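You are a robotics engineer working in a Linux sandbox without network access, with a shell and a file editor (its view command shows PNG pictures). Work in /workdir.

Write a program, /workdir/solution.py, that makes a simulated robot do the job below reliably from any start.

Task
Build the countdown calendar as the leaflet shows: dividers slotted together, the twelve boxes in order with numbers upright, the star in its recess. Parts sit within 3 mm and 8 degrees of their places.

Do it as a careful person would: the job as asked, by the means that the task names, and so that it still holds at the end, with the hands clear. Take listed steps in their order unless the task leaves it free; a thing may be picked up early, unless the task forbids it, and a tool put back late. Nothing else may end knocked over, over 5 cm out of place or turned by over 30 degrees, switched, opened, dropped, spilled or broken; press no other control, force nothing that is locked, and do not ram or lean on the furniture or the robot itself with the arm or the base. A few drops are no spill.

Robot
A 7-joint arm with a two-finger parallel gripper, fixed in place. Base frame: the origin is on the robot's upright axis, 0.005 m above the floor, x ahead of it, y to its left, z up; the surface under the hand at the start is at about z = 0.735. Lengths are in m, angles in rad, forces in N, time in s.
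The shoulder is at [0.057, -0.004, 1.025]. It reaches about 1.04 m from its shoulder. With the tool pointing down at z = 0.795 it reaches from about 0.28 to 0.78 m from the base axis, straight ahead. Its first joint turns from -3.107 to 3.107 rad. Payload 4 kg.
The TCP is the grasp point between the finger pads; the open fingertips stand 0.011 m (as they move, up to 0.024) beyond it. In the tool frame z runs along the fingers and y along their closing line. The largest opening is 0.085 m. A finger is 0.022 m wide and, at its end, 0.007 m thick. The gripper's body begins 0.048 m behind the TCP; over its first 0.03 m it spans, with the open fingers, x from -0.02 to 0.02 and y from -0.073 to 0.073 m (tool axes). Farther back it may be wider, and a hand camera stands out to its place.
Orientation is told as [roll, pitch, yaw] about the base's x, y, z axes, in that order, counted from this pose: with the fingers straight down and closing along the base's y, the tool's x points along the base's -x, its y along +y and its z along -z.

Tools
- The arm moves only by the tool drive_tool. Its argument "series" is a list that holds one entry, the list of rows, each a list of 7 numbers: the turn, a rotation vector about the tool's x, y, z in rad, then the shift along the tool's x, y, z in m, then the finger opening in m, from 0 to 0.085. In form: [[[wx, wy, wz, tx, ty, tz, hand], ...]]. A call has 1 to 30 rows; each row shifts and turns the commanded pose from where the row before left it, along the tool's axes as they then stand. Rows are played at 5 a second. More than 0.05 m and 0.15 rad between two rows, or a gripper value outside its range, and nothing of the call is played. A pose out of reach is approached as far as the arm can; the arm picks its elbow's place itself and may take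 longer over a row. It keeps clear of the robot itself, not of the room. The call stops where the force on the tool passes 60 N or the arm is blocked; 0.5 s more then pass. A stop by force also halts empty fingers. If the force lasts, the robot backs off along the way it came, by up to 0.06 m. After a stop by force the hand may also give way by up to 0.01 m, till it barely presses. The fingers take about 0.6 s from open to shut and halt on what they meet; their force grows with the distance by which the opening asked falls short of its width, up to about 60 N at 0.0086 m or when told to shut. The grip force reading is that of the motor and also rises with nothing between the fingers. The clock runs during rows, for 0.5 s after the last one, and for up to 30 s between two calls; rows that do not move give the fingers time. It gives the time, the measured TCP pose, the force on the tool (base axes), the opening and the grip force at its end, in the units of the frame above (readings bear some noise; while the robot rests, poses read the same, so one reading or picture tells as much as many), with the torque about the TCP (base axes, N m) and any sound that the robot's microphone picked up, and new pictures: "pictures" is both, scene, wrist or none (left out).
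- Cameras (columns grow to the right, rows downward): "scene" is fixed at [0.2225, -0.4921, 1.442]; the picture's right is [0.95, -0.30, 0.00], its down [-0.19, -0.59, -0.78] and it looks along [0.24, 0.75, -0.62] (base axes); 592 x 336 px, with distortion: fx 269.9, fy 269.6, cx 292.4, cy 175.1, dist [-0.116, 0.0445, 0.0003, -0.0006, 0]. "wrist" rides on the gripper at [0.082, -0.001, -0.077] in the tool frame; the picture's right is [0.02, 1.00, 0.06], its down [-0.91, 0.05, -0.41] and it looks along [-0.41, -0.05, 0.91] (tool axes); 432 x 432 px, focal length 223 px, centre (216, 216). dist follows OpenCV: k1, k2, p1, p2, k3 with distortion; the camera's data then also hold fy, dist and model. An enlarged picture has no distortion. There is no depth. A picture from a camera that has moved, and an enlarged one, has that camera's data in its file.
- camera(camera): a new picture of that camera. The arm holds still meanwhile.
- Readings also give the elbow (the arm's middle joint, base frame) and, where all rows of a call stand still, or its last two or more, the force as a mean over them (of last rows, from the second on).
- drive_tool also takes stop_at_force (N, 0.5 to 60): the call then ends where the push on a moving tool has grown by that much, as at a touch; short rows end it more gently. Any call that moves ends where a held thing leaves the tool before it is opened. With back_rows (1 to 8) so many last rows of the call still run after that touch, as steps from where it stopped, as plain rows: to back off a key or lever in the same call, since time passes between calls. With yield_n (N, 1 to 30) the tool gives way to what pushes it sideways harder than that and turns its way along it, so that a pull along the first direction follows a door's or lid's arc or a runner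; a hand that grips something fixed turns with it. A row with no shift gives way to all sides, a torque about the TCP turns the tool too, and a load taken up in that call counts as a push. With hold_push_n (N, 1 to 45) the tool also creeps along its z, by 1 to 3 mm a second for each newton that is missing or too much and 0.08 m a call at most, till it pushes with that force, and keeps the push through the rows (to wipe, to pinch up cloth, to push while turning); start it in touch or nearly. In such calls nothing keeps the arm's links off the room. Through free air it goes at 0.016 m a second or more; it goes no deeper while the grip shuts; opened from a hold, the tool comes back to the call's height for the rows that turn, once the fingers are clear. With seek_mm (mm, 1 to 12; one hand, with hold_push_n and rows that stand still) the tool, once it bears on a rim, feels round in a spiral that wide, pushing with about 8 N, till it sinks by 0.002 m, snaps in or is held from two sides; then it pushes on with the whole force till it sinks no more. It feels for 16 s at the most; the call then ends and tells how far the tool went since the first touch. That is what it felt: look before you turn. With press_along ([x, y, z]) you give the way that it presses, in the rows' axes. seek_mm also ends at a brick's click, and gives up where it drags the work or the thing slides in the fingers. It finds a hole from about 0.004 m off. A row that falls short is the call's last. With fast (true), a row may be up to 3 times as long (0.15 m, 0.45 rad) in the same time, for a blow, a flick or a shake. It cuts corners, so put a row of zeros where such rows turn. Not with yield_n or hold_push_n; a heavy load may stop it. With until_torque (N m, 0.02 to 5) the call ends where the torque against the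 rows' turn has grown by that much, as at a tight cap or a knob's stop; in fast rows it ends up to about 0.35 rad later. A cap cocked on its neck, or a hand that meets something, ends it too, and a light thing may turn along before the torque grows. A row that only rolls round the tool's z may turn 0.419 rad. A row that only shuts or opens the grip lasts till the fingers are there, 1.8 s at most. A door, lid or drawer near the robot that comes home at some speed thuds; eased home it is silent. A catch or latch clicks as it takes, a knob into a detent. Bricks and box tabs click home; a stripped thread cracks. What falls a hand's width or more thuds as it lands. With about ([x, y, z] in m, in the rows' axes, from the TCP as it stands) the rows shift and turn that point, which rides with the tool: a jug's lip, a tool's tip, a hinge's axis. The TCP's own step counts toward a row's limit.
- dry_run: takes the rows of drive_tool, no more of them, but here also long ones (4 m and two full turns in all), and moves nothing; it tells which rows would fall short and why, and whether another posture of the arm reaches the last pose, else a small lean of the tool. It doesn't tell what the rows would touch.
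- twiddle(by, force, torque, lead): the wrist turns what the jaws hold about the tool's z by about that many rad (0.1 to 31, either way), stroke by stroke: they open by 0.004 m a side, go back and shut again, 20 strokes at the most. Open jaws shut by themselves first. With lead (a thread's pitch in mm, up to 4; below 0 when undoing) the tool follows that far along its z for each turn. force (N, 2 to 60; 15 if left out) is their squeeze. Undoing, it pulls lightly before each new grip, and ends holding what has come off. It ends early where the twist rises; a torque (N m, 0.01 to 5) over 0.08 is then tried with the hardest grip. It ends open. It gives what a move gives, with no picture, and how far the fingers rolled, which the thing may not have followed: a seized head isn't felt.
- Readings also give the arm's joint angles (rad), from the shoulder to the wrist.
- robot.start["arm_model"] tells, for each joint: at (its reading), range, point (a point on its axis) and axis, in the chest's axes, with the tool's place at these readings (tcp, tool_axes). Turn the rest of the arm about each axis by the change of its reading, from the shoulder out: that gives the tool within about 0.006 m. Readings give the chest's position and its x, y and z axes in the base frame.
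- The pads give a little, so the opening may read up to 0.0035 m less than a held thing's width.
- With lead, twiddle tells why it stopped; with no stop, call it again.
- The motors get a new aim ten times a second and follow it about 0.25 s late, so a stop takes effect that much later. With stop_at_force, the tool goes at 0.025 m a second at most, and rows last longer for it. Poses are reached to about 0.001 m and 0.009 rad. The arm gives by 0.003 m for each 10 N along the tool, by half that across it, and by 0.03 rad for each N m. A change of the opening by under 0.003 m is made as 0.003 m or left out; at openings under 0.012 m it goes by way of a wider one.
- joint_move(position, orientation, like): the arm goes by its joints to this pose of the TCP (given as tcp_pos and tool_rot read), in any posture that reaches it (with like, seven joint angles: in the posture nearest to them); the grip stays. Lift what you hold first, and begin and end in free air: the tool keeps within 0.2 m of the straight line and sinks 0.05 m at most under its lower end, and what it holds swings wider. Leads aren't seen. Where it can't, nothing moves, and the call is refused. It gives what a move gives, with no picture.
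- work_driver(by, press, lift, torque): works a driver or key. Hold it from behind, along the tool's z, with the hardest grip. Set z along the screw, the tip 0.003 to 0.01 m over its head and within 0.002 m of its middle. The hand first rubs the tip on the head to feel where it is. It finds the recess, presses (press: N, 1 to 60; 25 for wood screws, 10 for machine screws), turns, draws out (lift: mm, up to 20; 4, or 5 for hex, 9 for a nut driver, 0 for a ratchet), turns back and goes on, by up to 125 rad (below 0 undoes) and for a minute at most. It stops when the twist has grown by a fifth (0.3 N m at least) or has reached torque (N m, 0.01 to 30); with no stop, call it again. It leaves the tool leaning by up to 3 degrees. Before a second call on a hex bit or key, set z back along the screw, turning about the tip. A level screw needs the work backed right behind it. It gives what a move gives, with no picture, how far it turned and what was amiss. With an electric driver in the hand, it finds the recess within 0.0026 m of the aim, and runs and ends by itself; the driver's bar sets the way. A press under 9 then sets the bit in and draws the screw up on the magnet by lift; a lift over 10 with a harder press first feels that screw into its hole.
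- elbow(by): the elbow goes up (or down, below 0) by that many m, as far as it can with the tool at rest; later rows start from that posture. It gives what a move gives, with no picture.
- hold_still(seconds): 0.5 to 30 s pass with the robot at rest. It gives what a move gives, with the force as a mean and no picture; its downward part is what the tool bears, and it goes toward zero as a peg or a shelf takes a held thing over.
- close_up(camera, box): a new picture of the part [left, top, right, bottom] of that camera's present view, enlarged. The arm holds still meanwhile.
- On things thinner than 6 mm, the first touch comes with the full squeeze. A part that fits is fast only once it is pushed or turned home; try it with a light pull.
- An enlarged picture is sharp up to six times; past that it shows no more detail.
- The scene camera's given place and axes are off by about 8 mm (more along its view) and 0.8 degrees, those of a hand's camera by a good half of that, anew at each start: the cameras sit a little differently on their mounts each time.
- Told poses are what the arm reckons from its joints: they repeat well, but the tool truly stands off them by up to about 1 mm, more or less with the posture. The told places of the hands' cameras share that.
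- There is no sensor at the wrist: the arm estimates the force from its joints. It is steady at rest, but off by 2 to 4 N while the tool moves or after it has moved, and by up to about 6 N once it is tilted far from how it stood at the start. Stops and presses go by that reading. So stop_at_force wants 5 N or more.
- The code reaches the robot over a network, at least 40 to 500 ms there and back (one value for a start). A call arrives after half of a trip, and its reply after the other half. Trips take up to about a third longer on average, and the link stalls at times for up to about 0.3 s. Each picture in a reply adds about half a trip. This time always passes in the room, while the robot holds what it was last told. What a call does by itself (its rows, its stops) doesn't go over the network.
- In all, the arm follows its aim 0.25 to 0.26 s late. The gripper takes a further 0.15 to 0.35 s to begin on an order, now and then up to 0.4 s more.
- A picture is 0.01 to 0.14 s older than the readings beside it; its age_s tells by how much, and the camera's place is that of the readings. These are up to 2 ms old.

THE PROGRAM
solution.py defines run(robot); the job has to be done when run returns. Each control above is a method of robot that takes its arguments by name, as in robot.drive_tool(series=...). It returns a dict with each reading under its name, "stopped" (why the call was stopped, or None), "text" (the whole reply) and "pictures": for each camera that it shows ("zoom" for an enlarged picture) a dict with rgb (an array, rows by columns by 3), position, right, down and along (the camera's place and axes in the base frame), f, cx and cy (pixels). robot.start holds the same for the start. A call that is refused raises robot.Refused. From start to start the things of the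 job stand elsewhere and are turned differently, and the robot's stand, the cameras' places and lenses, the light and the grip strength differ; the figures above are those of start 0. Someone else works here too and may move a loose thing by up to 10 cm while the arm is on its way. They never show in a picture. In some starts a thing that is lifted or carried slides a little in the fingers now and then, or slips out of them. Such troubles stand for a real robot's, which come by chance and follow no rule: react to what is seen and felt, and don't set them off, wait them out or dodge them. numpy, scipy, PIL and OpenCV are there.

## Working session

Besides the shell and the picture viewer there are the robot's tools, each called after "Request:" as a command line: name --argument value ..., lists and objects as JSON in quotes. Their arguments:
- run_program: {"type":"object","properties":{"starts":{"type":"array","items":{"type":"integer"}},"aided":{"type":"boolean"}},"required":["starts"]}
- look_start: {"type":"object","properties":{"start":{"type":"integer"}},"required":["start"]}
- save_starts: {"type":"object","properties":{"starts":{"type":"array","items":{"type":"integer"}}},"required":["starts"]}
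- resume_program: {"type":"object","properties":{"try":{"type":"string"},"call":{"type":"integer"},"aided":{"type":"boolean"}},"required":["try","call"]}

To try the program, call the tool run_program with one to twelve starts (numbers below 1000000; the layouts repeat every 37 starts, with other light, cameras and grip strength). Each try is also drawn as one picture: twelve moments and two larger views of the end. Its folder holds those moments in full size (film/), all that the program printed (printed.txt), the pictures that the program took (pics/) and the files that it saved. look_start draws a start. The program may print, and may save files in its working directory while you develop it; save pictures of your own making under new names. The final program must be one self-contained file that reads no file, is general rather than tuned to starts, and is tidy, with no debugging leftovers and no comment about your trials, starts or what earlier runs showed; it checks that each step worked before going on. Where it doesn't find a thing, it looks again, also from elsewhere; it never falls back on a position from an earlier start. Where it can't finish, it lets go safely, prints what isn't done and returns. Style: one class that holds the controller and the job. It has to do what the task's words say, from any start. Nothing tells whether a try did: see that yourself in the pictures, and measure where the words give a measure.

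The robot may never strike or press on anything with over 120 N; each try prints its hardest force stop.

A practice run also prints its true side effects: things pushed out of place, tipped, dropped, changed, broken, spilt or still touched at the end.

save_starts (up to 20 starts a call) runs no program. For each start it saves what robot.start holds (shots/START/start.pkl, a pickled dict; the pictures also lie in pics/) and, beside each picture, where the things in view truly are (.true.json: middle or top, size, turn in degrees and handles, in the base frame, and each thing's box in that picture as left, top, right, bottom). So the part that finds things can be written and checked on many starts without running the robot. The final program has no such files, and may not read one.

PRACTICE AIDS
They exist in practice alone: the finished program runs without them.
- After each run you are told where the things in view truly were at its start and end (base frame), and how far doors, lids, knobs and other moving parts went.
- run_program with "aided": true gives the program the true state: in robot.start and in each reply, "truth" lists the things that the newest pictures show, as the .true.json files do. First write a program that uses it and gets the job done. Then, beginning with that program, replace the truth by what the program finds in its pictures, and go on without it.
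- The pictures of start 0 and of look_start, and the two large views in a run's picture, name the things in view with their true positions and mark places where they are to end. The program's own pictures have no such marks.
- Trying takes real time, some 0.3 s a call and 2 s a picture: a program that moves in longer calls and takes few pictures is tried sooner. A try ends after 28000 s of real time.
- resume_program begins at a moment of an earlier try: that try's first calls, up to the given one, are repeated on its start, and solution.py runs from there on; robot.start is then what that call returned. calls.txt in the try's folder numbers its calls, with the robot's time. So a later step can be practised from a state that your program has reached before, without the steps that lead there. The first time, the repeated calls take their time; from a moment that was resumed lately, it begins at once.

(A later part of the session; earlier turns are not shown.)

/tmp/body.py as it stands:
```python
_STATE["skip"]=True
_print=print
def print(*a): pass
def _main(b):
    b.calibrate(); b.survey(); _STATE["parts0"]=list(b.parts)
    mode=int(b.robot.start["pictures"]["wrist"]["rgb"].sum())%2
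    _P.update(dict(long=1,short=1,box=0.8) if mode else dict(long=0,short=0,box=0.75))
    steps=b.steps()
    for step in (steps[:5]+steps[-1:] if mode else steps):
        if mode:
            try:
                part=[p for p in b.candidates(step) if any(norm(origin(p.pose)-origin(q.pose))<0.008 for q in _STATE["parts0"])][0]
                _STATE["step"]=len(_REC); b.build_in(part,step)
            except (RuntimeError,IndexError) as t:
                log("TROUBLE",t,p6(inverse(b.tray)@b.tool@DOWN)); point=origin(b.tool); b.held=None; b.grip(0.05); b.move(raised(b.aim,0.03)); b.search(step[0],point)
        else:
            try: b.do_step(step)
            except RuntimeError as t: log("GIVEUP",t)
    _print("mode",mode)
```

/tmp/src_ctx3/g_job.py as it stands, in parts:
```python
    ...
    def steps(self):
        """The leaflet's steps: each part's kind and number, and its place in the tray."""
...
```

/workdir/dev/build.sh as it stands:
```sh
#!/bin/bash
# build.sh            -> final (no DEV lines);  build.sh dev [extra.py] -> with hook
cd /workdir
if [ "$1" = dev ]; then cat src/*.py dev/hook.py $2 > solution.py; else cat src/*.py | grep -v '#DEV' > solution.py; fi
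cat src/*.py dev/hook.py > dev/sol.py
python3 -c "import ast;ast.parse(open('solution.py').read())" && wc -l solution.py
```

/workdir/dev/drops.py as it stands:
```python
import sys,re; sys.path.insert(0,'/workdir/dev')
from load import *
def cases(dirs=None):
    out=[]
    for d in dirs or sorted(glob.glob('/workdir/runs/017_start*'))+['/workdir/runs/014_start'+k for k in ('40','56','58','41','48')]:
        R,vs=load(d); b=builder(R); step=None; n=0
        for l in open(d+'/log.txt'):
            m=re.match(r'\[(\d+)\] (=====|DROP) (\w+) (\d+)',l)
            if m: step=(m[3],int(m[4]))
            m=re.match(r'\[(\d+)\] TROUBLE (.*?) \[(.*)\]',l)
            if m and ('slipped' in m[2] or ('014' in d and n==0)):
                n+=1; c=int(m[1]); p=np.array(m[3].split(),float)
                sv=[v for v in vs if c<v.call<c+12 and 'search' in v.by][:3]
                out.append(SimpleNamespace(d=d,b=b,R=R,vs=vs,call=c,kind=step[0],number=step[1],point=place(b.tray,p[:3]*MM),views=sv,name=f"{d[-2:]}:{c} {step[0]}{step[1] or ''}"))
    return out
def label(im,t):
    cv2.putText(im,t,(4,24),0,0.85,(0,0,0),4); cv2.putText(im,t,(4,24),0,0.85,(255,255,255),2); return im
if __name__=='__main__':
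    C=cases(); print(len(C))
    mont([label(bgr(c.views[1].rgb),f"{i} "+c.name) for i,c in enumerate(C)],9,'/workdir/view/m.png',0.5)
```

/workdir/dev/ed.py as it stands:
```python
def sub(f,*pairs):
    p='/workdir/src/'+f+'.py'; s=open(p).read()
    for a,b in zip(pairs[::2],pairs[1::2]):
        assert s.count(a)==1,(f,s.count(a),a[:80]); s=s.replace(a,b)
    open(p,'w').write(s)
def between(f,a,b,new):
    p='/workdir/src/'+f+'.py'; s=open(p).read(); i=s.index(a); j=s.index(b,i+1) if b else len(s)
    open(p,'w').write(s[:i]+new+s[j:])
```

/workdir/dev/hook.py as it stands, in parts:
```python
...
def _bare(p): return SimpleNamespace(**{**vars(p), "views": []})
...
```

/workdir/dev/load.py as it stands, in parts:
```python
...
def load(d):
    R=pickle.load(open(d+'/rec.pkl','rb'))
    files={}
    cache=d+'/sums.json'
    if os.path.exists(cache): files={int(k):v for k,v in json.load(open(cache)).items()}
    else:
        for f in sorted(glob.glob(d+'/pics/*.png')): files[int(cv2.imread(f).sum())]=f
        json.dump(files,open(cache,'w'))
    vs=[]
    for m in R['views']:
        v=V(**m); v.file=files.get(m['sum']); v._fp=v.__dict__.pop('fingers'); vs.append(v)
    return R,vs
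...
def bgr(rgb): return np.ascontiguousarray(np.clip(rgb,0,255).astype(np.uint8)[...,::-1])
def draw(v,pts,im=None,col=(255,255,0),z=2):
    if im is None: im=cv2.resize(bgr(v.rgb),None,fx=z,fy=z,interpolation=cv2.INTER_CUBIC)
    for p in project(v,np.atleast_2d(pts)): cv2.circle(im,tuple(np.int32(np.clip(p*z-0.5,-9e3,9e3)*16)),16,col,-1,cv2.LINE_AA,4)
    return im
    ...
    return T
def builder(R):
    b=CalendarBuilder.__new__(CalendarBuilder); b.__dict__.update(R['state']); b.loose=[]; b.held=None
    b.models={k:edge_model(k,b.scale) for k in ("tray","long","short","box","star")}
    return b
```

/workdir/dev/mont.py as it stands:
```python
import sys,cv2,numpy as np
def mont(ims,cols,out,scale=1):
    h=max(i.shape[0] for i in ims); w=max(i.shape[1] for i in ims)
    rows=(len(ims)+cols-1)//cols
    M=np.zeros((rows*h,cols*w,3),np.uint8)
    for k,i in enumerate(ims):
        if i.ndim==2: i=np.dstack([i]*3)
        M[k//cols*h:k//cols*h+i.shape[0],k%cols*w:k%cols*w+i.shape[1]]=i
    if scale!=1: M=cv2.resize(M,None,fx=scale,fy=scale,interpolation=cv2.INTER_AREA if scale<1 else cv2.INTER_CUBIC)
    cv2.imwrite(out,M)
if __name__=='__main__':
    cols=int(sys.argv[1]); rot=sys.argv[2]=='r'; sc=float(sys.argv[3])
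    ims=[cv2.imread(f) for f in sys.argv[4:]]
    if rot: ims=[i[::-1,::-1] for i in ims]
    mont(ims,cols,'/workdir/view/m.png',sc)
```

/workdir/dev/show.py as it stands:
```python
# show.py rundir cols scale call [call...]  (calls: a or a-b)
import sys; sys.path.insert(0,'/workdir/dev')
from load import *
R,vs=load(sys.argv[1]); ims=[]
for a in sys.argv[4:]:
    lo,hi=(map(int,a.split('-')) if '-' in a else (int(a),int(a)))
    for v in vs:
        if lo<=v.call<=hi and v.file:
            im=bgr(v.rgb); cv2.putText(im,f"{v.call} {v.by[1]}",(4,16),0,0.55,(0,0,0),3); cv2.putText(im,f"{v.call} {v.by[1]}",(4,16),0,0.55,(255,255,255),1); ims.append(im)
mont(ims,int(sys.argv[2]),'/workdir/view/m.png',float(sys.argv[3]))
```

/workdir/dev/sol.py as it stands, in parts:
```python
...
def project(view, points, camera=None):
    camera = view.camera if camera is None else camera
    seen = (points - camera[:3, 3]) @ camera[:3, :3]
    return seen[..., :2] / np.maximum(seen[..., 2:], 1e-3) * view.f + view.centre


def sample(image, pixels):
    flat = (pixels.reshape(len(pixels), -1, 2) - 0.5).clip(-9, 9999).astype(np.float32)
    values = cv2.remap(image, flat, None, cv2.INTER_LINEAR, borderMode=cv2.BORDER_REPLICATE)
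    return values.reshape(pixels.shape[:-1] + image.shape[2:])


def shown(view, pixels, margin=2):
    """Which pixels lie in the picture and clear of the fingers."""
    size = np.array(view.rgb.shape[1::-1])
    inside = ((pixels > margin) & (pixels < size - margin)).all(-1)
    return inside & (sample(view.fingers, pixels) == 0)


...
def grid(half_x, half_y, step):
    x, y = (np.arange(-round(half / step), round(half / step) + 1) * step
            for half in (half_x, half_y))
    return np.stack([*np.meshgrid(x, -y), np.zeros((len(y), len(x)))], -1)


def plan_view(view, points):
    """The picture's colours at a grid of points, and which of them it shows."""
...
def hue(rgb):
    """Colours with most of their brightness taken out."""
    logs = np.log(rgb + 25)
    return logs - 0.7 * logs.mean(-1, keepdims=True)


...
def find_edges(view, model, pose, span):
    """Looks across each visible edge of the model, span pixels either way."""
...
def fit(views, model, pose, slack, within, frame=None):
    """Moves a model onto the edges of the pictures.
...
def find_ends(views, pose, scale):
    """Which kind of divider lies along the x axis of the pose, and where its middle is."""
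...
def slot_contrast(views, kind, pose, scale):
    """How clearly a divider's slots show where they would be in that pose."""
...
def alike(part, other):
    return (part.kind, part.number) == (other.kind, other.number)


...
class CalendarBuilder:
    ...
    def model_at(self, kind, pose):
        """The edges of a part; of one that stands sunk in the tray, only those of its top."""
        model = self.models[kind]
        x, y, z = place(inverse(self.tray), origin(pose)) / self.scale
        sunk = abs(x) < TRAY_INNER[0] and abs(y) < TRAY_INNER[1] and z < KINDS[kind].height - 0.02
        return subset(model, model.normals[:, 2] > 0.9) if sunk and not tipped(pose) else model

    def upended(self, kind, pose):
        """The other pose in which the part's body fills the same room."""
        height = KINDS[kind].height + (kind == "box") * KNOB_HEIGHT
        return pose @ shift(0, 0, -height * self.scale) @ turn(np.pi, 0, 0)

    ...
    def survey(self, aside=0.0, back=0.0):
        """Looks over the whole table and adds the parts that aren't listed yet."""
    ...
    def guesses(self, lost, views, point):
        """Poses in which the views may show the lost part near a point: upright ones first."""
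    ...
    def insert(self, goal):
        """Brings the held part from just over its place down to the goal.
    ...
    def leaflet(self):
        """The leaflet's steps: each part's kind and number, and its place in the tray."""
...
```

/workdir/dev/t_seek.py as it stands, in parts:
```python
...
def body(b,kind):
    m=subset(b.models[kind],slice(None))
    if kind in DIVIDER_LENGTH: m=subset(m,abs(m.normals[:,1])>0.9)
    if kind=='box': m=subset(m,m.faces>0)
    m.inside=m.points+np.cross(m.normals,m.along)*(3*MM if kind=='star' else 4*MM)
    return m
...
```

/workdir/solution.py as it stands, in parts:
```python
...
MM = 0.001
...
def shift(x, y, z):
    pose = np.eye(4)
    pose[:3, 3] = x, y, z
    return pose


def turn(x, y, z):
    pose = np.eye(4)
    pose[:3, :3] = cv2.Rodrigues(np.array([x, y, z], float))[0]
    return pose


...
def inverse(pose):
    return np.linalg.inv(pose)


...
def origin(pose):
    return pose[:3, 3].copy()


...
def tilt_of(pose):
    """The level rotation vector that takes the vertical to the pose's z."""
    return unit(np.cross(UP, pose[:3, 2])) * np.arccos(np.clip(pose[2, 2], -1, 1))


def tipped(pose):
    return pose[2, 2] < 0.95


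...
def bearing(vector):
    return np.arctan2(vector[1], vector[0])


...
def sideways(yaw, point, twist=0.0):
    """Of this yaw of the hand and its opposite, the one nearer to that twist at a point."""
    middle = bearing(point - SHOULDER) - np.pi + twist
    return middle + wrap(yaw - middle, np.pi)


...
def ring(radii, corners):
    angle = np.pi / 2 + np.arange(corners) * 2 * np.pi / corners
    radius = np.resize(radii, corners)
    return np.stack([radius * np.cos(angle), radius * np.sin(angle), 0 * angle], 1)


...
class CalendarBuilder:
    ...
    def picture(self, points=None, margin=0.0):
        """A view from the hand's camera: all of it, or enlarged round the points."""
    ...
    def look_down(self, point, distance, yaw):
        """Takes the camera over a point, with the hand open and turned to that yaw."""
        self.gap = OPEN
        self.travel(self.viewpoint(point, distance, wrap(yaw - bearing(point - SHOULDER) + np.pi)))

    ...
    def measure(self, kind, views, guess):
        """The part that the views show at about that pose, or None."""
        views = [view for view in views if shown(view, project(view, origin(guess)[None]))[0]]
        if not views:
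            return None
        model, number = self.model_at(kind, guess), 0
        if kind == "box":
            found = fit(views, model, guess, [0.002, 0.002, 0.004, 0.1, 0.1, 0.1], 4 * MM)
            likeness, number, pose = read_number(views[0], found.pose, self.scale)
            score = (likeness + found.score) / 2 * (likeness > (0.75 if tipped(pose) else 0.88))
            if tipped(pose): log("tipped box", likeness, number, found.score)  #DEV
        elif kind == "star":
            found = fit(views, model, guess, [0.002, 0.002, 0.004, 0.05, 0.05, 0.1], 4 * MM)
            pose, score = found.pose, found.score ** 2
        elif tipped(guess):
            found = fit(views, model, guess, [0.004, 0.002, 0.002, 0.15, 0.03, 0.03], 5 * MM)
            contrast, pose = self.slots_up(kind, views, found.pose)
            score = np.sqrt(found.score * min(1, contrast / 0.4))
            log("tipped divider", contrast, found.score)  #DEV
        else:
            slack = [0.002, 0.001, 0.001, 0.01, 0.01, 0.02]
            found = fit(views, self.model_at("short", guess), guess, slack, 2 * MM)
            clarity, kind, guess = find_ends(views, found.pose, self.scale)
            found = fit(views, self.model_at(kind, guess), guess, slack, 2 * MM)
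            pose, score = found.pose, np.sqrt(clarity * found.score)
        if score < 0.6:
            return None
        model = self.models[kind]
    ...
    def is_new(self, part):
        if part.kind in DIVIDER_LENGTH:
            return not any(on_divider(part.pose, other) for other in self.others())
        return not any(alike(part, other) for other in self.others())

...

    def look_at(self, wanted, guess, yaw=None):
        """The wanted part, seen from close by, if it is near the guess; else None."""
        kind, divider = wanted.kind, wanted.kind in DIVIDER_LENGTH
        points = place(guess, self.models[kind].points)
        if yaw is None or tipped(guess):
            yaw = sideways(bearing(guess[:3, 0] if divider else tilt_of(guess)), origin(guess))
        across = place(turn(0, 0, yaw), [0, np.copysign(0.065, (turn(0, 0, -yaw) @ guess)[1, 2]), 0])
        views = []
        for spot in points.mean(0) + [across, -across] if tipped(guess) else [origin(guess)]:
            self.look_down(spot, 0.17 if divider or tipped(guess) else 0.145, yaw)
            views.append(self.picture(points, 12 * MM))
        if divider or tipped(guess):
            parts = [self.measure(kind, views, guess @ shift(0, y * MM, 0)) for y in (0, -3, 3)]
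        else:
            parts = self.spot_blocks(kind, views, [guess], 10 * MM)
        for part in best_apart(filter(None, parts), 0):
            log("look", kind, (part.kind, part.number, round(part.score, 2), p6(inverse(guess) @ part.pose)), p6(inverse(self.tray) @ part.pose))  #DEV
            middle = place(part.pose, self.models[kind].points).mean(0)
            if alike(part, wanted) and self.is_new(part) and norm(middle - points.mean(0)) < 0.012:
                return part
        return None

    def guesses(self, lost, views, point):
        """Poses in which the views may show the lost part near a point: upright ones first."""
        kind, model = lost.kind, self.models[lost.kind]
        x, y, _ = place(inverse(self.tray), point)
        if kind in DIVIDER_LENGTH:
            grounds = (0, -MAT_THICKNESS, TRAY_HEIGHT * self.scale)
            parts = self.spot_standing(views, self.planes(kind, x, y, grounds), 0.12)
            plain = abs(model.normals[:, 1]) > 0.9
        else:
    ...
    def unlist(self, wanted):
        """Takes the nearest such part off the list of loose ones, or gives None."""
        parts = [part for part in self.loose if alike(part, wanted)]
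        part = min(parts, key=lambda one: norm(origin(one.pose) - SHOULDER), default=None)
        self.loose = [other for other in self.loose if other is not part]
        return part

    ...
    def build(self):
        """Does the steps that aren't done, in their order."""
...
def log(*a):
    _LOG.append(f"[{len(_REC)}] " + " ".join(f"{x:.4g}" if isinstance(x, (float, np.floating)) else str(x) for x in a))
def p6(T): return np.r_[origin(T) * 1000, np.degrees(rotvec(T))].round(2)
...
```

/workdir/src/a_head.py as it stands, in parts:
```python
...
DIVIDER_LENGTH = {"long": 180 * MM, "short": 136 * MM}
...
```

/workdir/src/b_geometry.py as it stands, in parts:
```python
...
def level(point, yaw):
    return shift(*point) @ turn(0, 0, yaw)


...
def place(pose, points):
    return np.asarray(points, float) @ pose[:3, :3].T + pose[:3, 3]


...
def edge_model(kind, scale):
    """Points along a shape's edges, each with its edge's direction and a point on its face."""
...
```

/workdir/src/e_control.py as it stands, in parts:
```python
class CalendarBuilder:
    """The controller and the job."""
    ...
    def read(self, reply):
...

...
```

```bash
cd /workdir && python3 - <<'E'
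s=open('dev/load.py').read()
s=s[:s.index('def builder')]+'''def builder(R):
    b=CalendarBuilder.__new__(CalendarBuilder); b.__dict__.update(R['state']); b.loose=[]; b.held=None; b.placed={}
    b.models={k:edge_model(k,b.scale) for k in ("tray","long","short","box","star")}
    b.steps=b.leaflet(); b.random=np.random.default_rng(0); b.tried=np.zeros((0,4,4)); b.slip=None
    return b
def surveyed(d,fresh=False):
    f=d+'/survey.pkl'
    if fresh or not os.path.exists(f):
        R,vs=load(d); b=builder(R); it=iter([v for v in vs if 'survey' in v.by][:15])
        b.stand_over=lambda *a:None; b.picture=lambda *a:next(it); b.survey()
        pickle.dump([sol._bare(p) for p in b.loose],open(f,'wb'))
    return pickle.load(open(f,'rb'))
'''
open('dev/load.py','w').write(s)
E
cat > dev/t_guess.py <<'E'
import sys,time; sys.path.insert(0,'/workdir/dev')
from drops import *
from multiprocessing import Pool
from itertools import islice
cv2.setNumThreads(1)
C=cases()
def one(i):
    c=C[i]; b=c.b; t=time.time(); L=surveyed(c.d); lost=[p for p in L if alike(p,c)][0]
    b.loose=[p for p in L if p.kind=='box' and p.number>c.number] or L[:1]
    G=list(islice(b.guesses(lost,c.views,c.point),2 if c.kind=='box' else 1))
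    if not G: return label(cv2.resize(bgr(c.views[1].rgb),(300,300)),f"{i} none"),f"{i} none"
    txt=f"{i} {c.name} {time.time()-t:.1f}s"; pose=G[0]
    if c.kind in DIVIDER_LENGTH: txt+=" slots %.2f %.2f"%tuple(slot_contrast(c.views,c.kind,w,b.scale) for w in (pose,b.upended(c.kind,pose)))
    v=c.views[1]; e=find_edges(v,b.models[c.kind],pose,3)
    im=draw(v,place(pose,b.models[c.kind].points[e.sought if e else slice(None)]),z=2)
    im=draw(v,place(pose,b.models[c.kind].points[b.models[c.kind].faces==0]),im,(0,0,255))
    p=project(v,place(pose,[0,0,-0.015]))*2; h=250 if c.kind in DIVIDER_LENGTH else 130
    im=cv2.resize(cv2.getRectSubPix(im,(2*h,2*h),tuple(map(float,np.clip(p,h,864-h)))),(300,300),interpolation=cv2.INTER_AREA)
    return label(im,f"{i} {c.kind[0]}{c.number or ''}"),txt
if __name__=='__main__':
    with Pool(2) as p: p.map(surveyed,sorted({c.d for c in C}),1)
    idx=[int(a) for a in sys.argv[1:]] or [i for i in range(len(C)) if i not in (6,7,8,14,15,16,20,24,26,28,37,38,41)]
    with Pool(2) as p: out=p.map(one,idx,1)
    mont([o[0] for o in out],7,'/workdir/view/m.png',0.9); print("; ".join(o[1] for o in out if 'slots' in o[1]))
E
time python3 dev/t_guess.py
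```

```text
0 38:47 long 2.0s slots 1.30 0.34; 1 38:63 long 7.1s slots 1.32 0.04; 2 38:79 short 1.9s slots 0.33 0.05; 3 38:95 short 2.0s slots 0.35 0.05; 4 38:111 short 7.1s slots 2.69 0.04; 9 39:105 short 2.2s slots 0.37 0.27; 31 44:47 long 6.6s slots 1.62 0.02; 32 44:73 short 1.6s slots 0.25 0.06; 33 44:89 short 1.6s slots 0.28 0.06; 34 44:105 short 5.5s slots 1.62 0.02; 36 45:49 long 5.6s slots 0.02 0.01; 40 40:62 long 6.6s slots 1.94 0.02; 42 56:70 long 6.1s slots 1.82 0.01; 43 58:76 long 2.7s slots 0.85 0.56; 44 41:76 long 6.2s slots 2.31 0.02; 45 48:85 short 2.4s slots 0.08 0.09
real	3m14.627s
user	6m0.910s
sys	0m7.658s
```

View /workdir/view/m.png

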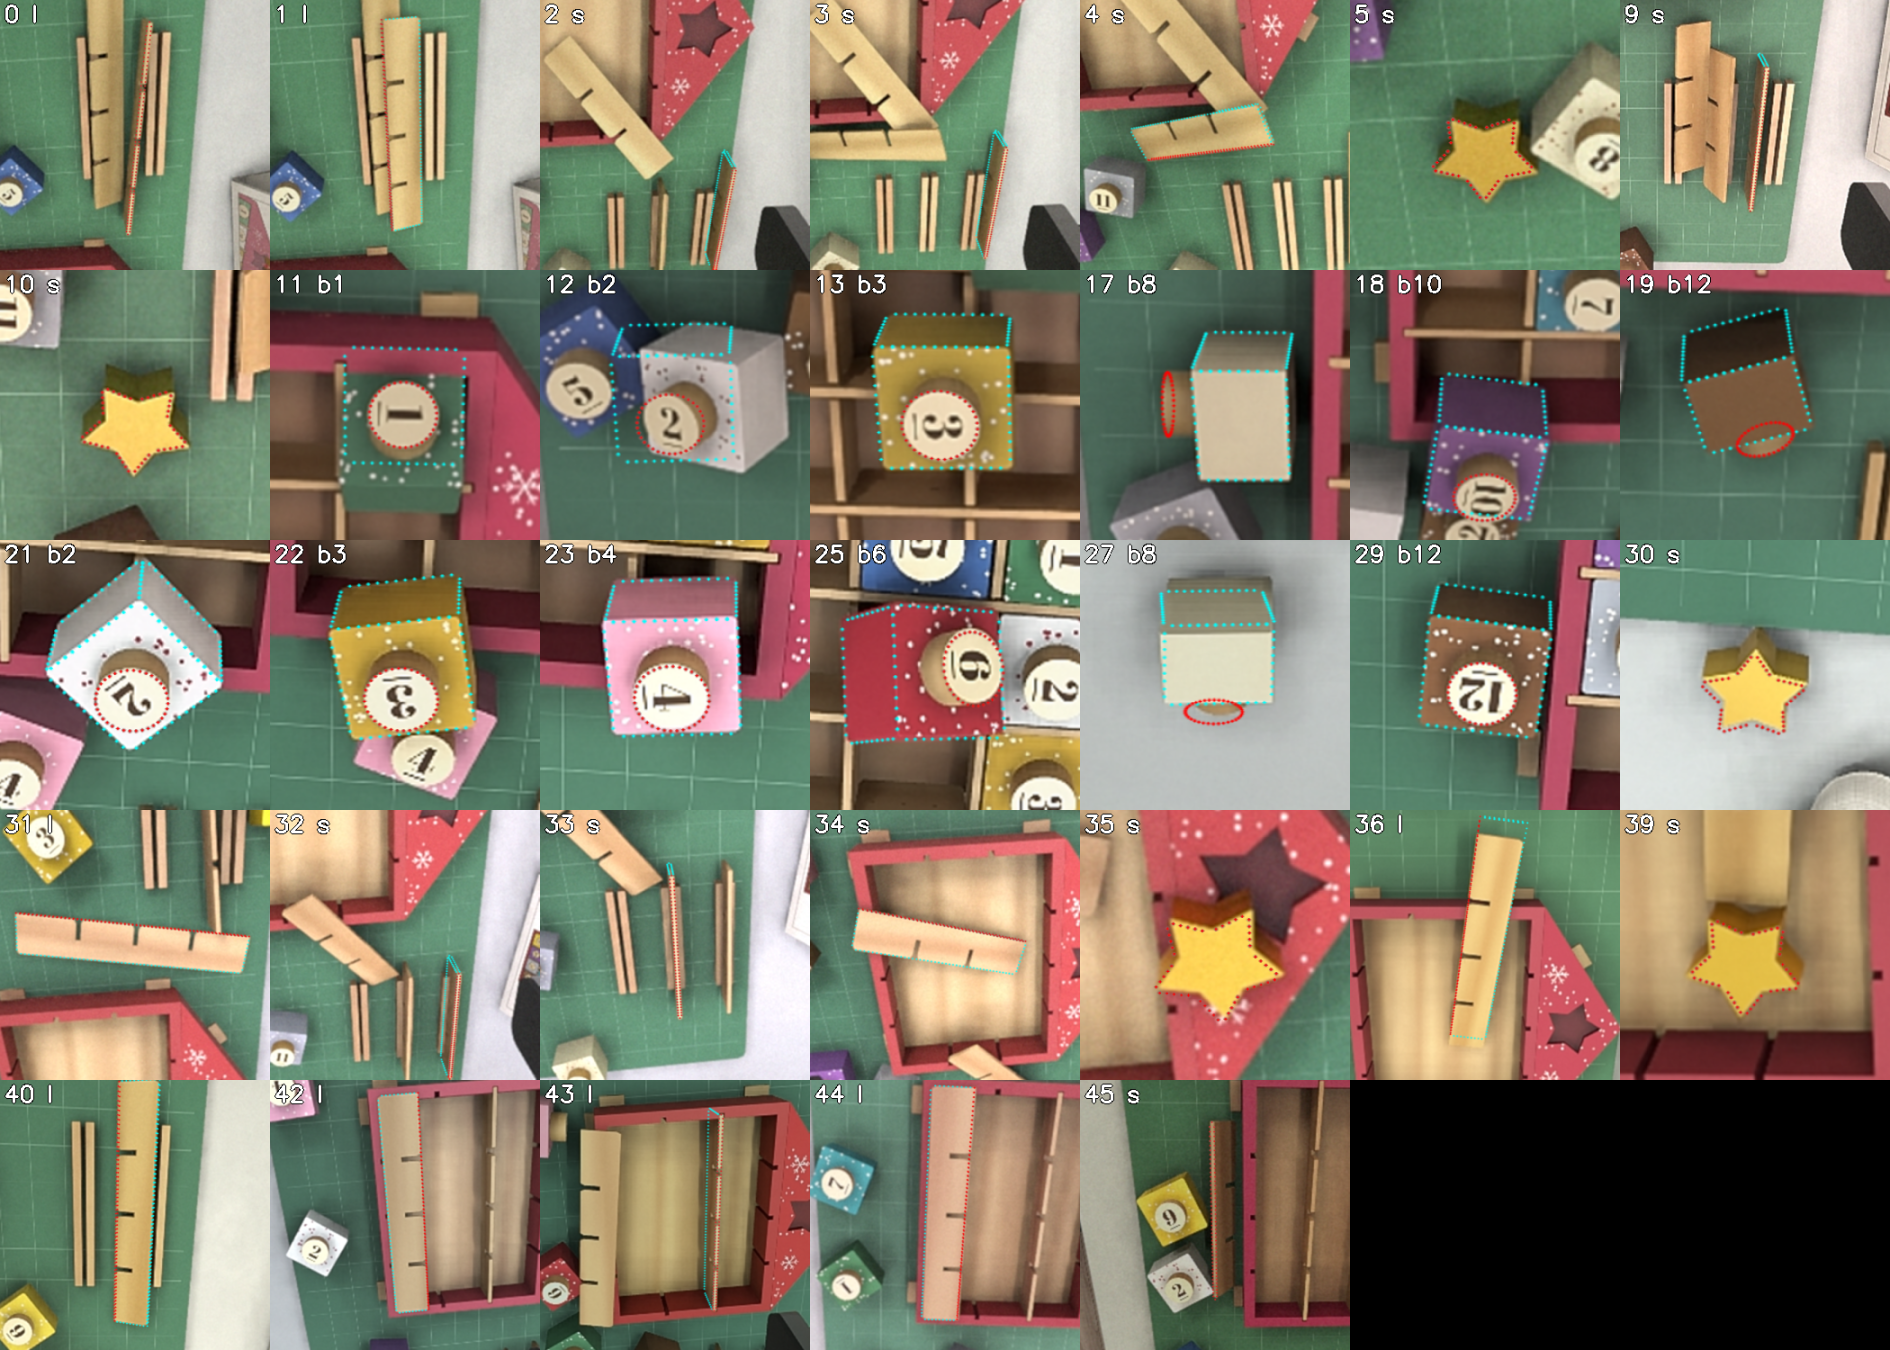

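```bash
cd /workdir && grep -h "look box (" runs/01[34]*/log.txt | sed -E "s/.*\('box', [0-9]+, (np.float..\()?([0-9.]+).*/\2/" | sort -n | head -12 | tr '\n' ' '
cat > /tmp/e.py <<'E'
import sys; sys.path.insert(0,'/workdir/dev')
from ed import *
between('f_find','    def look_at','    def guesses','''    def starts(self, kind, view, guess):
        """Poses near the guess from which to measure a part, the likeliest first."""
        if kind in DIVIDER_LENGTH:
            step = np.array([7, 0, 0] if tipped(guess) else [0, 1.5, 0]) * MM
            return [guess @ shift(*k * step) for k in (0, -1, 1, -2, 2)]
        spotter = spot_boxes if kind == "box" else spot_star
        tops = [one.pose for one in spotter(view, guess, 10 * MM, self.scale)] + [guess]
        tilts = [(0, 0, 0), *ring(0.3, 6), *ring(0.6, 12)]
        return [top @ turn(*tilt) for tilt in tilts for top in tops]

    def look_at(self, wanted, guess, yaw=None):
        """The wanted part, seen from close by, if it is near the guess; else None.

        A part that doesn't stand upright is looked at from two sides.
        """
        kind, divider = wanted.kind, wanted.kind in DIVIDER_LENGTH
        points = place(guess, self.models[kind].points)
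        if yaw is None or tipped(guess):
            yaw = sideways(bearing(guess[:3, 0] if divider else tilt_of(guess)), origin(guess))
        across = place(turn(0, 0, yaw), [0, 0.065, 0])
        across *= np.sign(across @ guess[:3, 2])
        views, parts = [], []
        for spot in points.mean(0) + [across, -across] if tipped(guess) else [origin(guess)]:
            self.look_down(spot, 0.17 if divider or tipped(guess) else 0.145, yaw)
            views.append(self.picture(points, 15 * MM))
        for start in self.starts(kind, views[0], guess):
            part = self.measure(kind, views, start)
            if part and alike(part, wanted) and self.is_new(part):
                parts.append(part)
                if part.score > 0.9:
                    break
        part = max(parts, key=lambda one: one.score, default=None)
        log("look", kind, part and (part.number, round(float(part.score), 2), p6(inverse(guess) @ part.pose).round(1), p6(inverse(self.tray) @ part.pose).round(1)))  #DEV
        if part and tipped(part.pose) and not tipped(guess):
            return self.look_at(wanted, part.pose)
        return part

''')
sub('f_find','''            score = (likeness + found.score) / 2 * (likeness > (0.75 if tipped(pose) else 0.88))
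            if tipped(pose): log("tipped box", likeness, number, found.score)  #DEV
''','''            score = (likeness + 3 * found.score) / 4 * (likeness > (0.75 if tipped(pose) else 0.88))
''','''            log("tipped divider", contrast, found.score)  #DEV
''','')
sub('f_find','''        across *= np.sign(across @ guess[:3, 2])
''','''        across *= np.copysign(1, across @ guess[:3, 2])
''')
E
python3 /tmp/e.py
cat > dev/mkres.py <<'E'
# mkres.py rundir call [body.py] -> builds solution.py for resume_program at that call (state restored from the run's files)
import sys,pickle,base64,re,os; sys.path.insert(0,'/workdir/dev')
os.system('/workdir/dev/build.sh dev >/dev/null')
from load import *
d=sys.argv[1]; call=int(sys.argv[2]); R=pickle.load(open(d+'/rec.pkl','rb')); b=builder(R)
opts=dict(a.split('=') for a in sys.argv[3:] if '=' in a); body=[a for a in sys.argv[3:] if '=' not in a]
if 'lists' in R['extra']:
    L=[l for l in R['extra']['lists'].values() if l['call']<=call][-1]
else:
    n=int(opts['step']); b.loose=surveyed(d)
    for i in range(n):
        p=b.unlist(b.steps[i]); p.pose=b.tray@b.steps[i].spot; b.placed[i]=p
    L=dict(loose=b.loose,placed=b.placed,tray=b.tray)
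blob=base64.b64encode(pickle.dumps(dict(R['state'],**L))).decode()
open('/tmp/x.py','w').write(f'''
import base64
_OLD=_pk.loads(base64.b64decode("{blob}"))
_STATE.update({ {k:eval(v) for k,v in opts.items()} })
_STATE["until"]=len(_OLD["placed"])+_STATE.get("n",1)
_init=CalendarBuilder.__init__
def _i(self,robot):
    robot.start=dict(robot.start); robot.start["pictures"]=robot.r.camera(camera="wrist")["pictures"]; _init(self,robot)
    self.__dict__.update(_OLD); self.models={{k:edge_model(k,self.scale) for k in ("tray","long","short","box","star")}}; self.steps=self.leaflet()
    self.gap=robot.start["finger_gap"].__round__(3)
    if _STATE.get("slip",1): self.slip=origin(self.tool)
CalendarBuilder.__init__=_i
def _main(b): b.build()
'''+"".join(open(f).read() for f in body))
os.system('/workdir/dev/build.sh dev /tmp/x.py')
E
python3 dev/mkres.py runs/017_start44 47 step=0 peek=1; sed -n 45,50p runs/017_start44/calls.txt | cut -c1-100
```

```text
0.71 0.79 0.8 0.8 0.81 0.81 0.81 0.82 0.82 0.83 0.83 0.83 1600 solution.py
45 79.4 s drive_tool
46 83.5 s drive_tool
47 85.3 s drive_tool
48 87.0 s drive_tool
49 88.1 s drive_tool
50 92.0 s drive_tool
```

Request:
resume_program --try "017_start44" --call 47

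```text
start 44: the program ran to its end; ended at 1040 s after 547 calls; force stops 0; side effects: none; picture: runs/018_start44/film.png
truly, at the start (base frame, m): long divider middle [0.463, 0.489, 0.758], turned 120.0 degrees; long divider middle [0.493, 0.505, 0.758], turned 125.0 degrees; short divider middle [0.672, 0.082, 0.758], turned 120.0 degrees; short divider middle [0.711, 0.104, 0.758], turned 120.0 degrees; short divider middle [0.749, 0.127, 0.758], turned 121.0 degrees; green countdown box middle [0.543, -0.009, 0.764], turned -28.0 degrees; white countdown box middle [0.525, 0.101, 0.764], turned -92.0 degrees; gold countdown box middle [0.415, 0.434, 0.764], turned 65.0 degrees; pink countdown box middle [0.374, 0.272, 0.764], turned 127.0 degrees; blue countdown box middle [0.302, 0.501, 0.764], turned -146.0 degrees; red countdown box middle [0.567, -0.082, 0.764], turned 119.0 degrees; teal countdown box middle [0.264, 0.415, 0.764], turned 150.0 degrees; cream countdown box middle [0.689, -0.054, 0.764], turned -136.0 degrees; yellow countdown box middle [0.54, 0.53, 0.764], turned -60.0 degrees; purple countdown box middle [0.465, 0.097, 0.764], turned 30.0 degrees; silver countdown box middle [0.607, 0.042, 0.764], turned 15.0 degrees
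truly, at the end (base frame, m): long divider middle [0.571, 0.286, 0.764], turned 120.0 degrees; long divider middle [0.549, 0.269, 0.762], turned -60.0 degrees; short divider middle [0.673, 0.082, 0.758], turned 120.0 degrees; short divider middle [0.75, 0.127, 0.758], turned 121.0 degrees; green countdown box middle [0.545, -0.009, 0.764], turned -28.0 degrees; white countdown box middle [0.527, 0.101, 0.764], turned -92.0 degrees; gold countdown box middle [0.417, 0.434, 0.764], turned 65.0 degrees; pink countdown box middle [0.375, 0.271, 0.764], turned 127.0 degrees; blue countdown box middle [0.303, 0.501, 0.764], turned -146.0 degrees; red countdown box middle [0.568, -0.082, 0.764], turned 119.0 degrees; teal countdown box middle [0.265, 0.415, 0.764], turned 150.0 degrees; yellow countdown box middle [0.541, 0.53, 0.764], turned -60.0 degrees; purple countdown box middle [0.466, 0.097, 0.764], turned 30.0 degrees; brown countdown box middle [0.396, 0.201, 0.764], turned 149.0 degrees; red calendar frame middle [0.559, 0.274, 0.76], turned -60.0 degrees; green project board middle [0.526, 0.255, 0.745], turned -60.0 degrees
509 long divider: something is in the fingers' way
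545 long divider: something is in the fingers' way
Traceback (most recent call last):
  File "solution.py", line 1578, in run
    _main(b)
    ~~~~~^^^
  File "solution.py", line 1600, in _main
    def _main(b): b.build()
                  ~~~~~~~^^
  File "solution.py", line 1504, in build
    self.build_in(step, part)
    ~~~~~~~~~~~~~^^^^^^^^^^^^
  File "solution.py", line 1490, in build_in
    raise RuntimeError("a part won't go into its place")
RuntimeError: a part won't go into its place
```

```bash
cd /workdir && grep -v "feel\|sunk" runs/018_start44/log.txt | sed -E 's/ +/ /g' | cut -c1-210 | head -60
```

```text
[0] ===== long 0
[0] grasp 0.387 1.22 [-0. 0. 6.94 0. 0. 0. ] 0.01098 0
[6] fallen 0.716 [-117.74 39.75 -32.2 73.31 62.26 62.58]
[10] look long (0, 0.86, array([-0.2, 0.1, 0.1, 0. , -0. , -0. ]), array([-147.3, 44.3, -32.4, -73.4, -62.6, 62.3]))
[10] grasp 0.01306 -0.3614 [ 0. 0. 20.32 0. -0. -0. ] 0.03779 0
[13] gripped -0.2905 17.3 [2.1, 0.0, 0.9] [-0.16 -0.18 20.46 0. -0.11 -0.06]
[16] set down [ 0.2 0.04 -0.01 0.11 0.05 -0.15] [1.2, 0.0, 3.1] [0.625, 0.935, 0.251, 1.206, -0.234, 1.026, 1.747]
[18] grasp 0.9596 -1.545 [ -0. 0. 20.32 0. 0. 180. ] 0.03778 0.7209
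[22] look long (0, 0.85, array([ 0.4, -0.4, -0.1, 0.8, -0.2, 0.1]), array([ 0.4, 54.9, 1.1, 90.8, -0.2, -0. ]))
[27] gripped -0.07818 24.3 [1.3, 2.8, -0.6] [ -0.57 0.51 17.56 -0.05 -0.18 -179.78]
[30] set down [-0.1 0.41 2.28 0.23 -0.15 -0.01] [-1.1, 0.9, 5.2] [0.867, 1.011, 0.819, 1.18, -0.714, 1.229, -1.112]
[33] gripped -0.07818 24.4 [0.9, -0.4, 0.3] [ 0.33 -0.04 7.04 -0.18 -0.18 179.99]
[34] hold 0.8636 38 [ 0.0004 0.0838 -0.0239] [0.0017 0.0009 0.0187] [-0.3455 0.0838 7.0169]
[36] hold 0.8864 39 [-0.0001 0.0665 -0.0317] [ 0.0012 0.001 -0.0537] [-0.3456 0.1503 6.9852]
[37] tray 0.9545 210 [-0.25 -0.26 -0.23 0.02 -0.01 -0.04]
[42] grasp 0.4768 -1.544 [ -0. 0. 6.94 0. 0. 180. ] 0.01098 0
[44] look long None
[50] fallen 0.16 [ -1.42 58.17 -31.23 -0.04 -141.79 -110.72]
[54] look long None
[54] fallen 0.1752 [-13.89 32.55 -44.45 0.03 153.3 -94.3 ]
[58] look long None
[58] fallen 0.1449 [-26.5 30.84 32.5 -13.2 -0.17 -0.06]
[60] look long None
[68] look long (0, 0.6, array([-1.5, 2.7, -0.3, 0. , -0.1, -0. ]), array([ 3.8, 25.3, 0.2, -0.1, 0. , -0. ]))
[68] grasp 0.4748 -1.538 [ -0. -0. 6.94 -0. -0. 180. ] 0.01098 0
[71] gripped -0.07818 24 [-2.5, -1.8, -0.1] [ -0.43 -2.11 6.81 0.21 0.52 179.94]
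[74] hold 0.8182 36 [0.0003 0.1019 0.0238] [ 0.0026 -0.0015 -0.117 ] [0.4453 0.1019 6.8281]
[75] tray 0.961 197 [-0.06 0.84 -0.23 0.02 -0.01 0. ]
[77] STOP stopped in row 17: the force on the tool changed by as much as was asked; the commanded po [1.3, 0.1, -0.4] 0.0029
[88] hold 0.8182 36 [ 0.0013 -0.023 0.0996] [ 0.0004 -0.0052 -0.1308] [0.4466 0.0788 6.9277]
[89] tray 0.9484 202 [ 0.07 -0.01 0.09 0.02 -0.01 0.02]
[92] STOP stopped in row 26: the force on the tool changed by as much as was asked; the commanded po [0.3, -0.4, -0.2] 0.0029
[103] grasp 1.533 -1.5 [ 24.45 0. 6.94 0. 0. 180. ] 0.01098 0
[105] look long None
[111] fallen 0.1343 [ 5.36 28.47 -33.91 -20.54 28.69 13.2 ]
[115] look long None
[115] fallen 0.1426 [-23.21 16.92 -56.9 150.72 22.28 -44.9 ]
[119] look long None
[119] fallen 0.1379 [ -0.77 -20.07 -34.99 104.43 3.71 1.04]
[123] look long None
[129] fallen 0.12 [-22.91 201.37 11.65 2.31 -1.04 -6.81]
[131] look long None
[131] fallen 0.1307 [-54.04 215.2 -6.01 -0.34 0.38 173.53]
[133] look long None
[133] fallen 0.1615 [ 4.51 205.47 -5.12 5.1 -0.7 -6.5 ]
[135] look long None
[141] fallen 0.1373 [141.2 179.31 -34.86 -86.51 0.57 2.21]
[145] look long None
[145] fallen 0.1628 [ 155.92 148.96 -34.76 0.11 147.19 -103.44]
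[149] look long None
[149] fallen 0.1609 [171.59 178.25 -32.05 -84.47 -0.06 -0.04]
[153] look long None
[159] fallen 0.16 [ -5.27 9.14 -30.61 -81.29 -2.13 1.97]
[163] look long None
[163] fallen 0.1788 [ -18.06 12.24 -41.67 2.48 -167.6 29.38]
[167] look long None
[167] fallen 0.1396 [ -1.5 -7.59 -24.91 6.84 -137.33 104.55]
[171] look long None
[177] fallen 0.1334 [ -26.61 -17.87 1.54 34.67 -138.31 57.83]
[181] look long None
```

```bash
cd /workdir
python3 dev/show.py runs/018_start44 5 0.85 20-44 68 105
```

```text
(no output)
```

View /workdir/view/m.png

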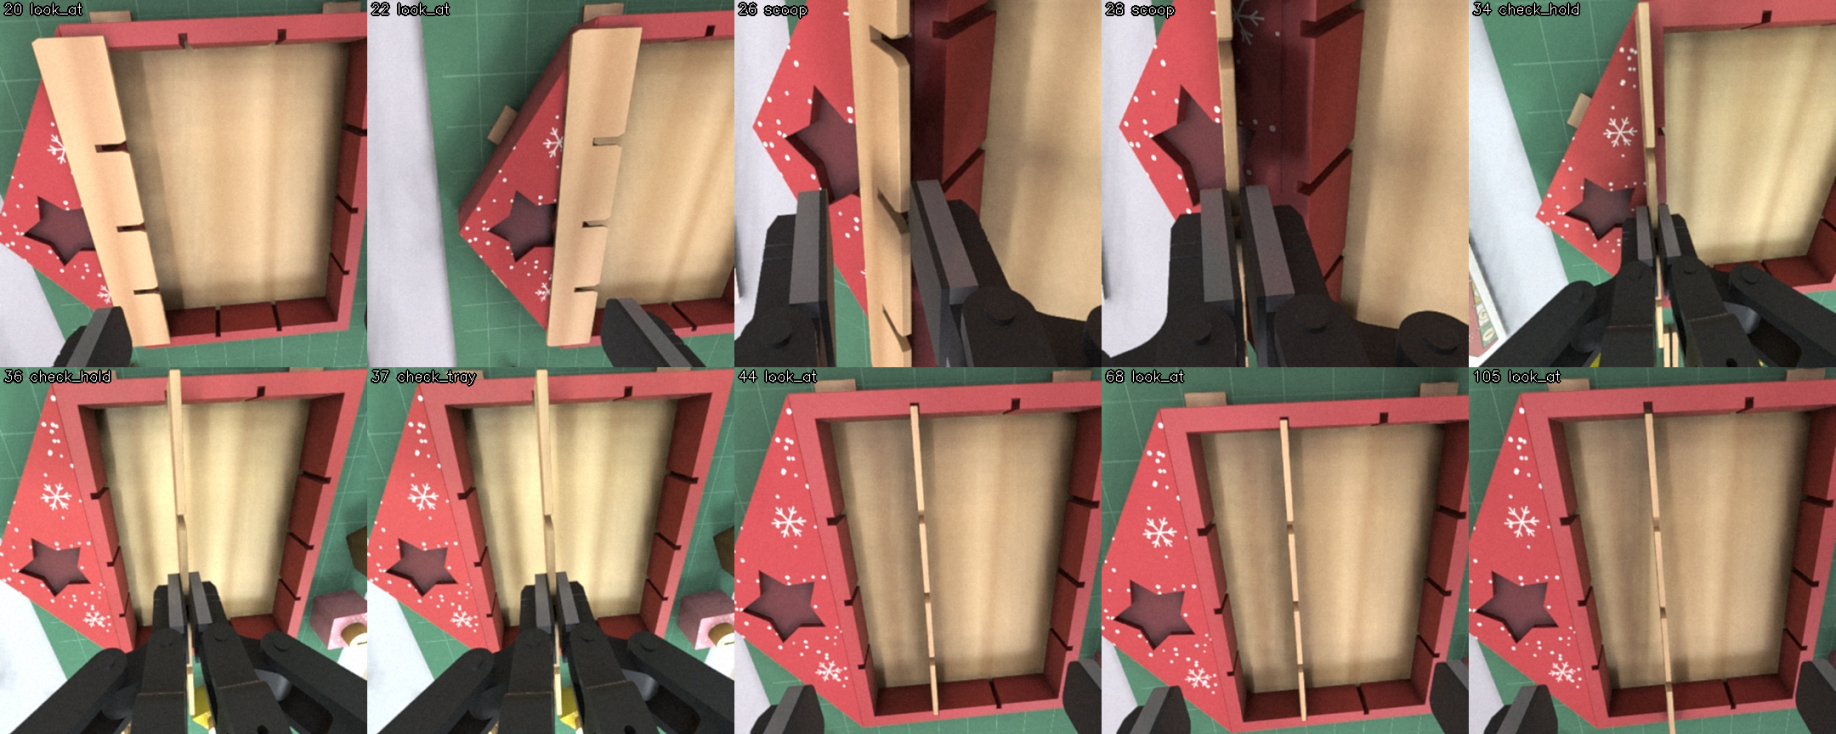

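```bash
cd /workdir && cat > /tmp/v.py <<'E'
import sys; sys.path.insert(0,'/workdir/dev')
from load import *
R,vs=load('runs/018_start44'); b=builder(R); ims=[]
for c in (44,68):
    v=[v for v in vs if v.call==c][0]; g=b.tray@b.steps[0].spot
    for y in (0,-1.5,1.5,3):
        guess=g@shift(0,y*MM,0); slack = [0.002, 0.001, 0.001, 0.01, 0.01, 0.02]
        f=fit([v],b.model_at('short',guess),guess,slack,2*MM)
        cl,k,g2=find_ends([v],f.pose,b.scale); f2=fit([v],b.model_at(k,g2),g2,slack,2*MM)
        print(c,y,round(f.score,2),p6(inverse(g)@f.pose),round(cl,2),k,round(f2.score,2),p6(inverse(g)@f2.pose))
    im=bgr(plan_view(v,place(g,grid(0.1,0.012,0.00012)))[0]); ims.append(im)
cv2.imwrite('view/m.png',np.vstack(ims))
E
python3 /tmp/v.py
```

```text
44 0 0.86 [-0.93 -1.08  0.33 -0.    0.09 -0.26] 0.2 short 0.87 [26.14 -1.2   0.54 -0.    0.14 -0.29]
44 -1.5 0.86 [-0.96 -1.08  0.32 -0.    0.09 -0.26] 0.21 short 0.88 [26.13 -1.2   0.52 -0.    0.15 -0.29]
44 1.5 0.51 [ 0.01  1.93  0.06  0.   -0.01 -0.29] 0.66 long 0.53 [ 4.59  1.93  0.58  0.    0.16 -0.32]
44 3 0.51 [-0.02  1.93  0.06 -0.   -0.01 -0.29] 0.66 long 0.53 [ 4.59  1.93  0.6   0.    0.16 -0.32]
68 0 0.84 [-0.02 -1.13  0.1  -0.    0.02 -0.26] 0.35 short 0.89 [25.92 -1.25  0.32 -0.    0.09 -0.28]
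68 -1.5 0.83 [ 0.01 -1.13  0.07 -0.    0.02 -0.26] 0.36 short 0.89 [25.91 -1.25  0.3  -0.    0.09 -0.28]
68 1.5 0.6 [ 1.02  1.85 -0.05  0.    0.01 -0.3 ] 0.65 long 0.53 [ 4.72  1.87  0.01 -0.   -0.   -0.31]
68 3 0.58 [-1.19  1.89  0.06 -0.   -0.01 -0.3 ] 0.66 long 0.55 [ 4.66  1.89  0.59 -0.    0.15 -0.32]
```

View /workdir/view/m.png

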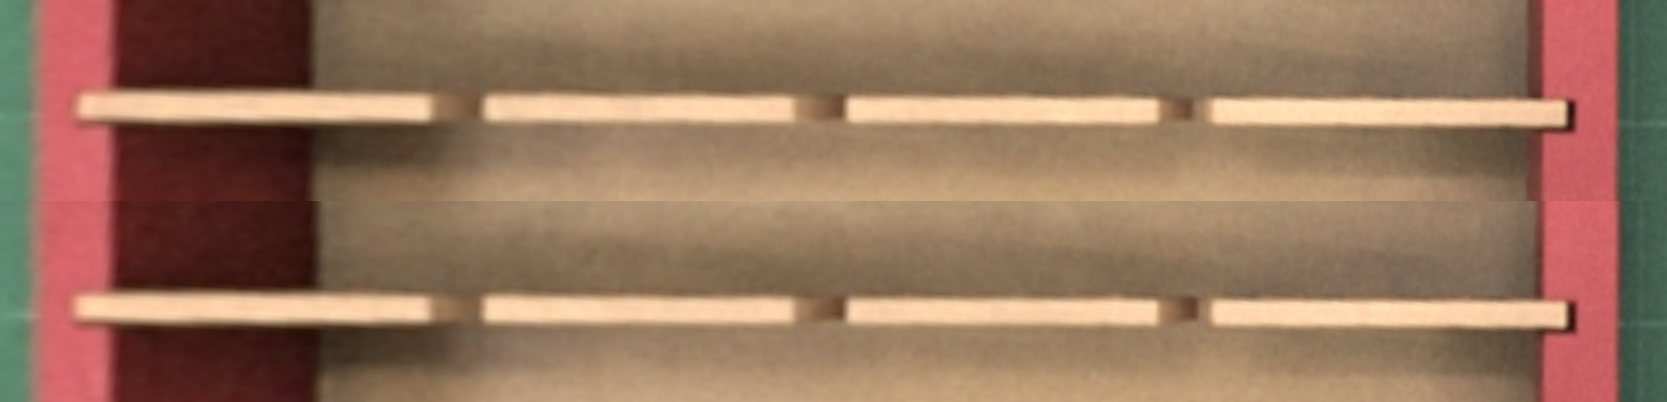

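```bash
cd /workdir && cat > /tmp/v.py <<'E'
import sys; sys.path.insert(0,'/workdir/dev')
from load import *
R,vs=load('runs/018_start44'); b=builder(R); ims=[]
v=[v for v in vs if v.call==44][0]; g=b.tray@b.steps[0].spot@level([0,-1.1*MM,0],-0.0045)
x=np.r_[-100:-82,82:100]*MM; px=project(v,place(g,np.stack([x,0*x,0*x],1)))
print(b.scale,px[[0,10,-10,-1]],shown(v,px)*1,v.f, origin(b.mount), p6(b.mount_error))
print(hue(sample(v.rgb,px)).round(2).T)
im=bgr(v.rgb); im[v.fingers>0,0]=255; cv2.imwrite('view/m.png',im)
E
python3 /tmp/v.py
```

```text
0.9927254119914996 [[238.2194 420.6801]
 [237.3249 408.4118]
 [210.3741  38.7769]
 [208.0935   7.4986]] [1 1 1 1 1 1 1 1 1 1 1 1 1 1 1 1 1 1 1 1 1 1 1 1 1 1 1 1 1 1 1 1 1 1 1 1] 375.1 [ 0.0767 -0.0015 -0.0811] [-3.68 -1.51  6.99 -0.4   0.33 -0.01]
[[1.32 1.32 1.33 1.4  1.59 1.8  1.9  1.93 1.91 1.86 1.84 1.82 1.81 1.81 1.81 1.81 1.81 1.81 1.82 1.81 1.81 1.82 1.81 1.81 1.67 1.79 1.92 1.91 1.92 1.93 1.75 1.24 1.27 1.29 1.27 1.28]
 [1.63 1.63 1.64 1.6  1.51 1.4  1.33 1.31 1.31 1.44 1.61 1.64 1.62 1.63 1.63 1.64 1.63 1.63 1.63 1.63 1.63 1.63 1.63 1.63 1.47 1.16 1.29 1.28 1.28 1.29 1.31 1.5  1.53 1.5  1.53 1.54]
 [1.47 1.47 1.46 1.44 1.4  1.36 1.34 1.34 1.31 1.33 1.44 1.44 1.44 1.45 1.45 1.45 1.44 1.43 1.44 1.44 1.44 1.44 1.44 1.43 1.26 1.15 1.32 1.33 1.32 1.32 1.26 1.36 1.39 1.38 1.38 1.42]]
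```

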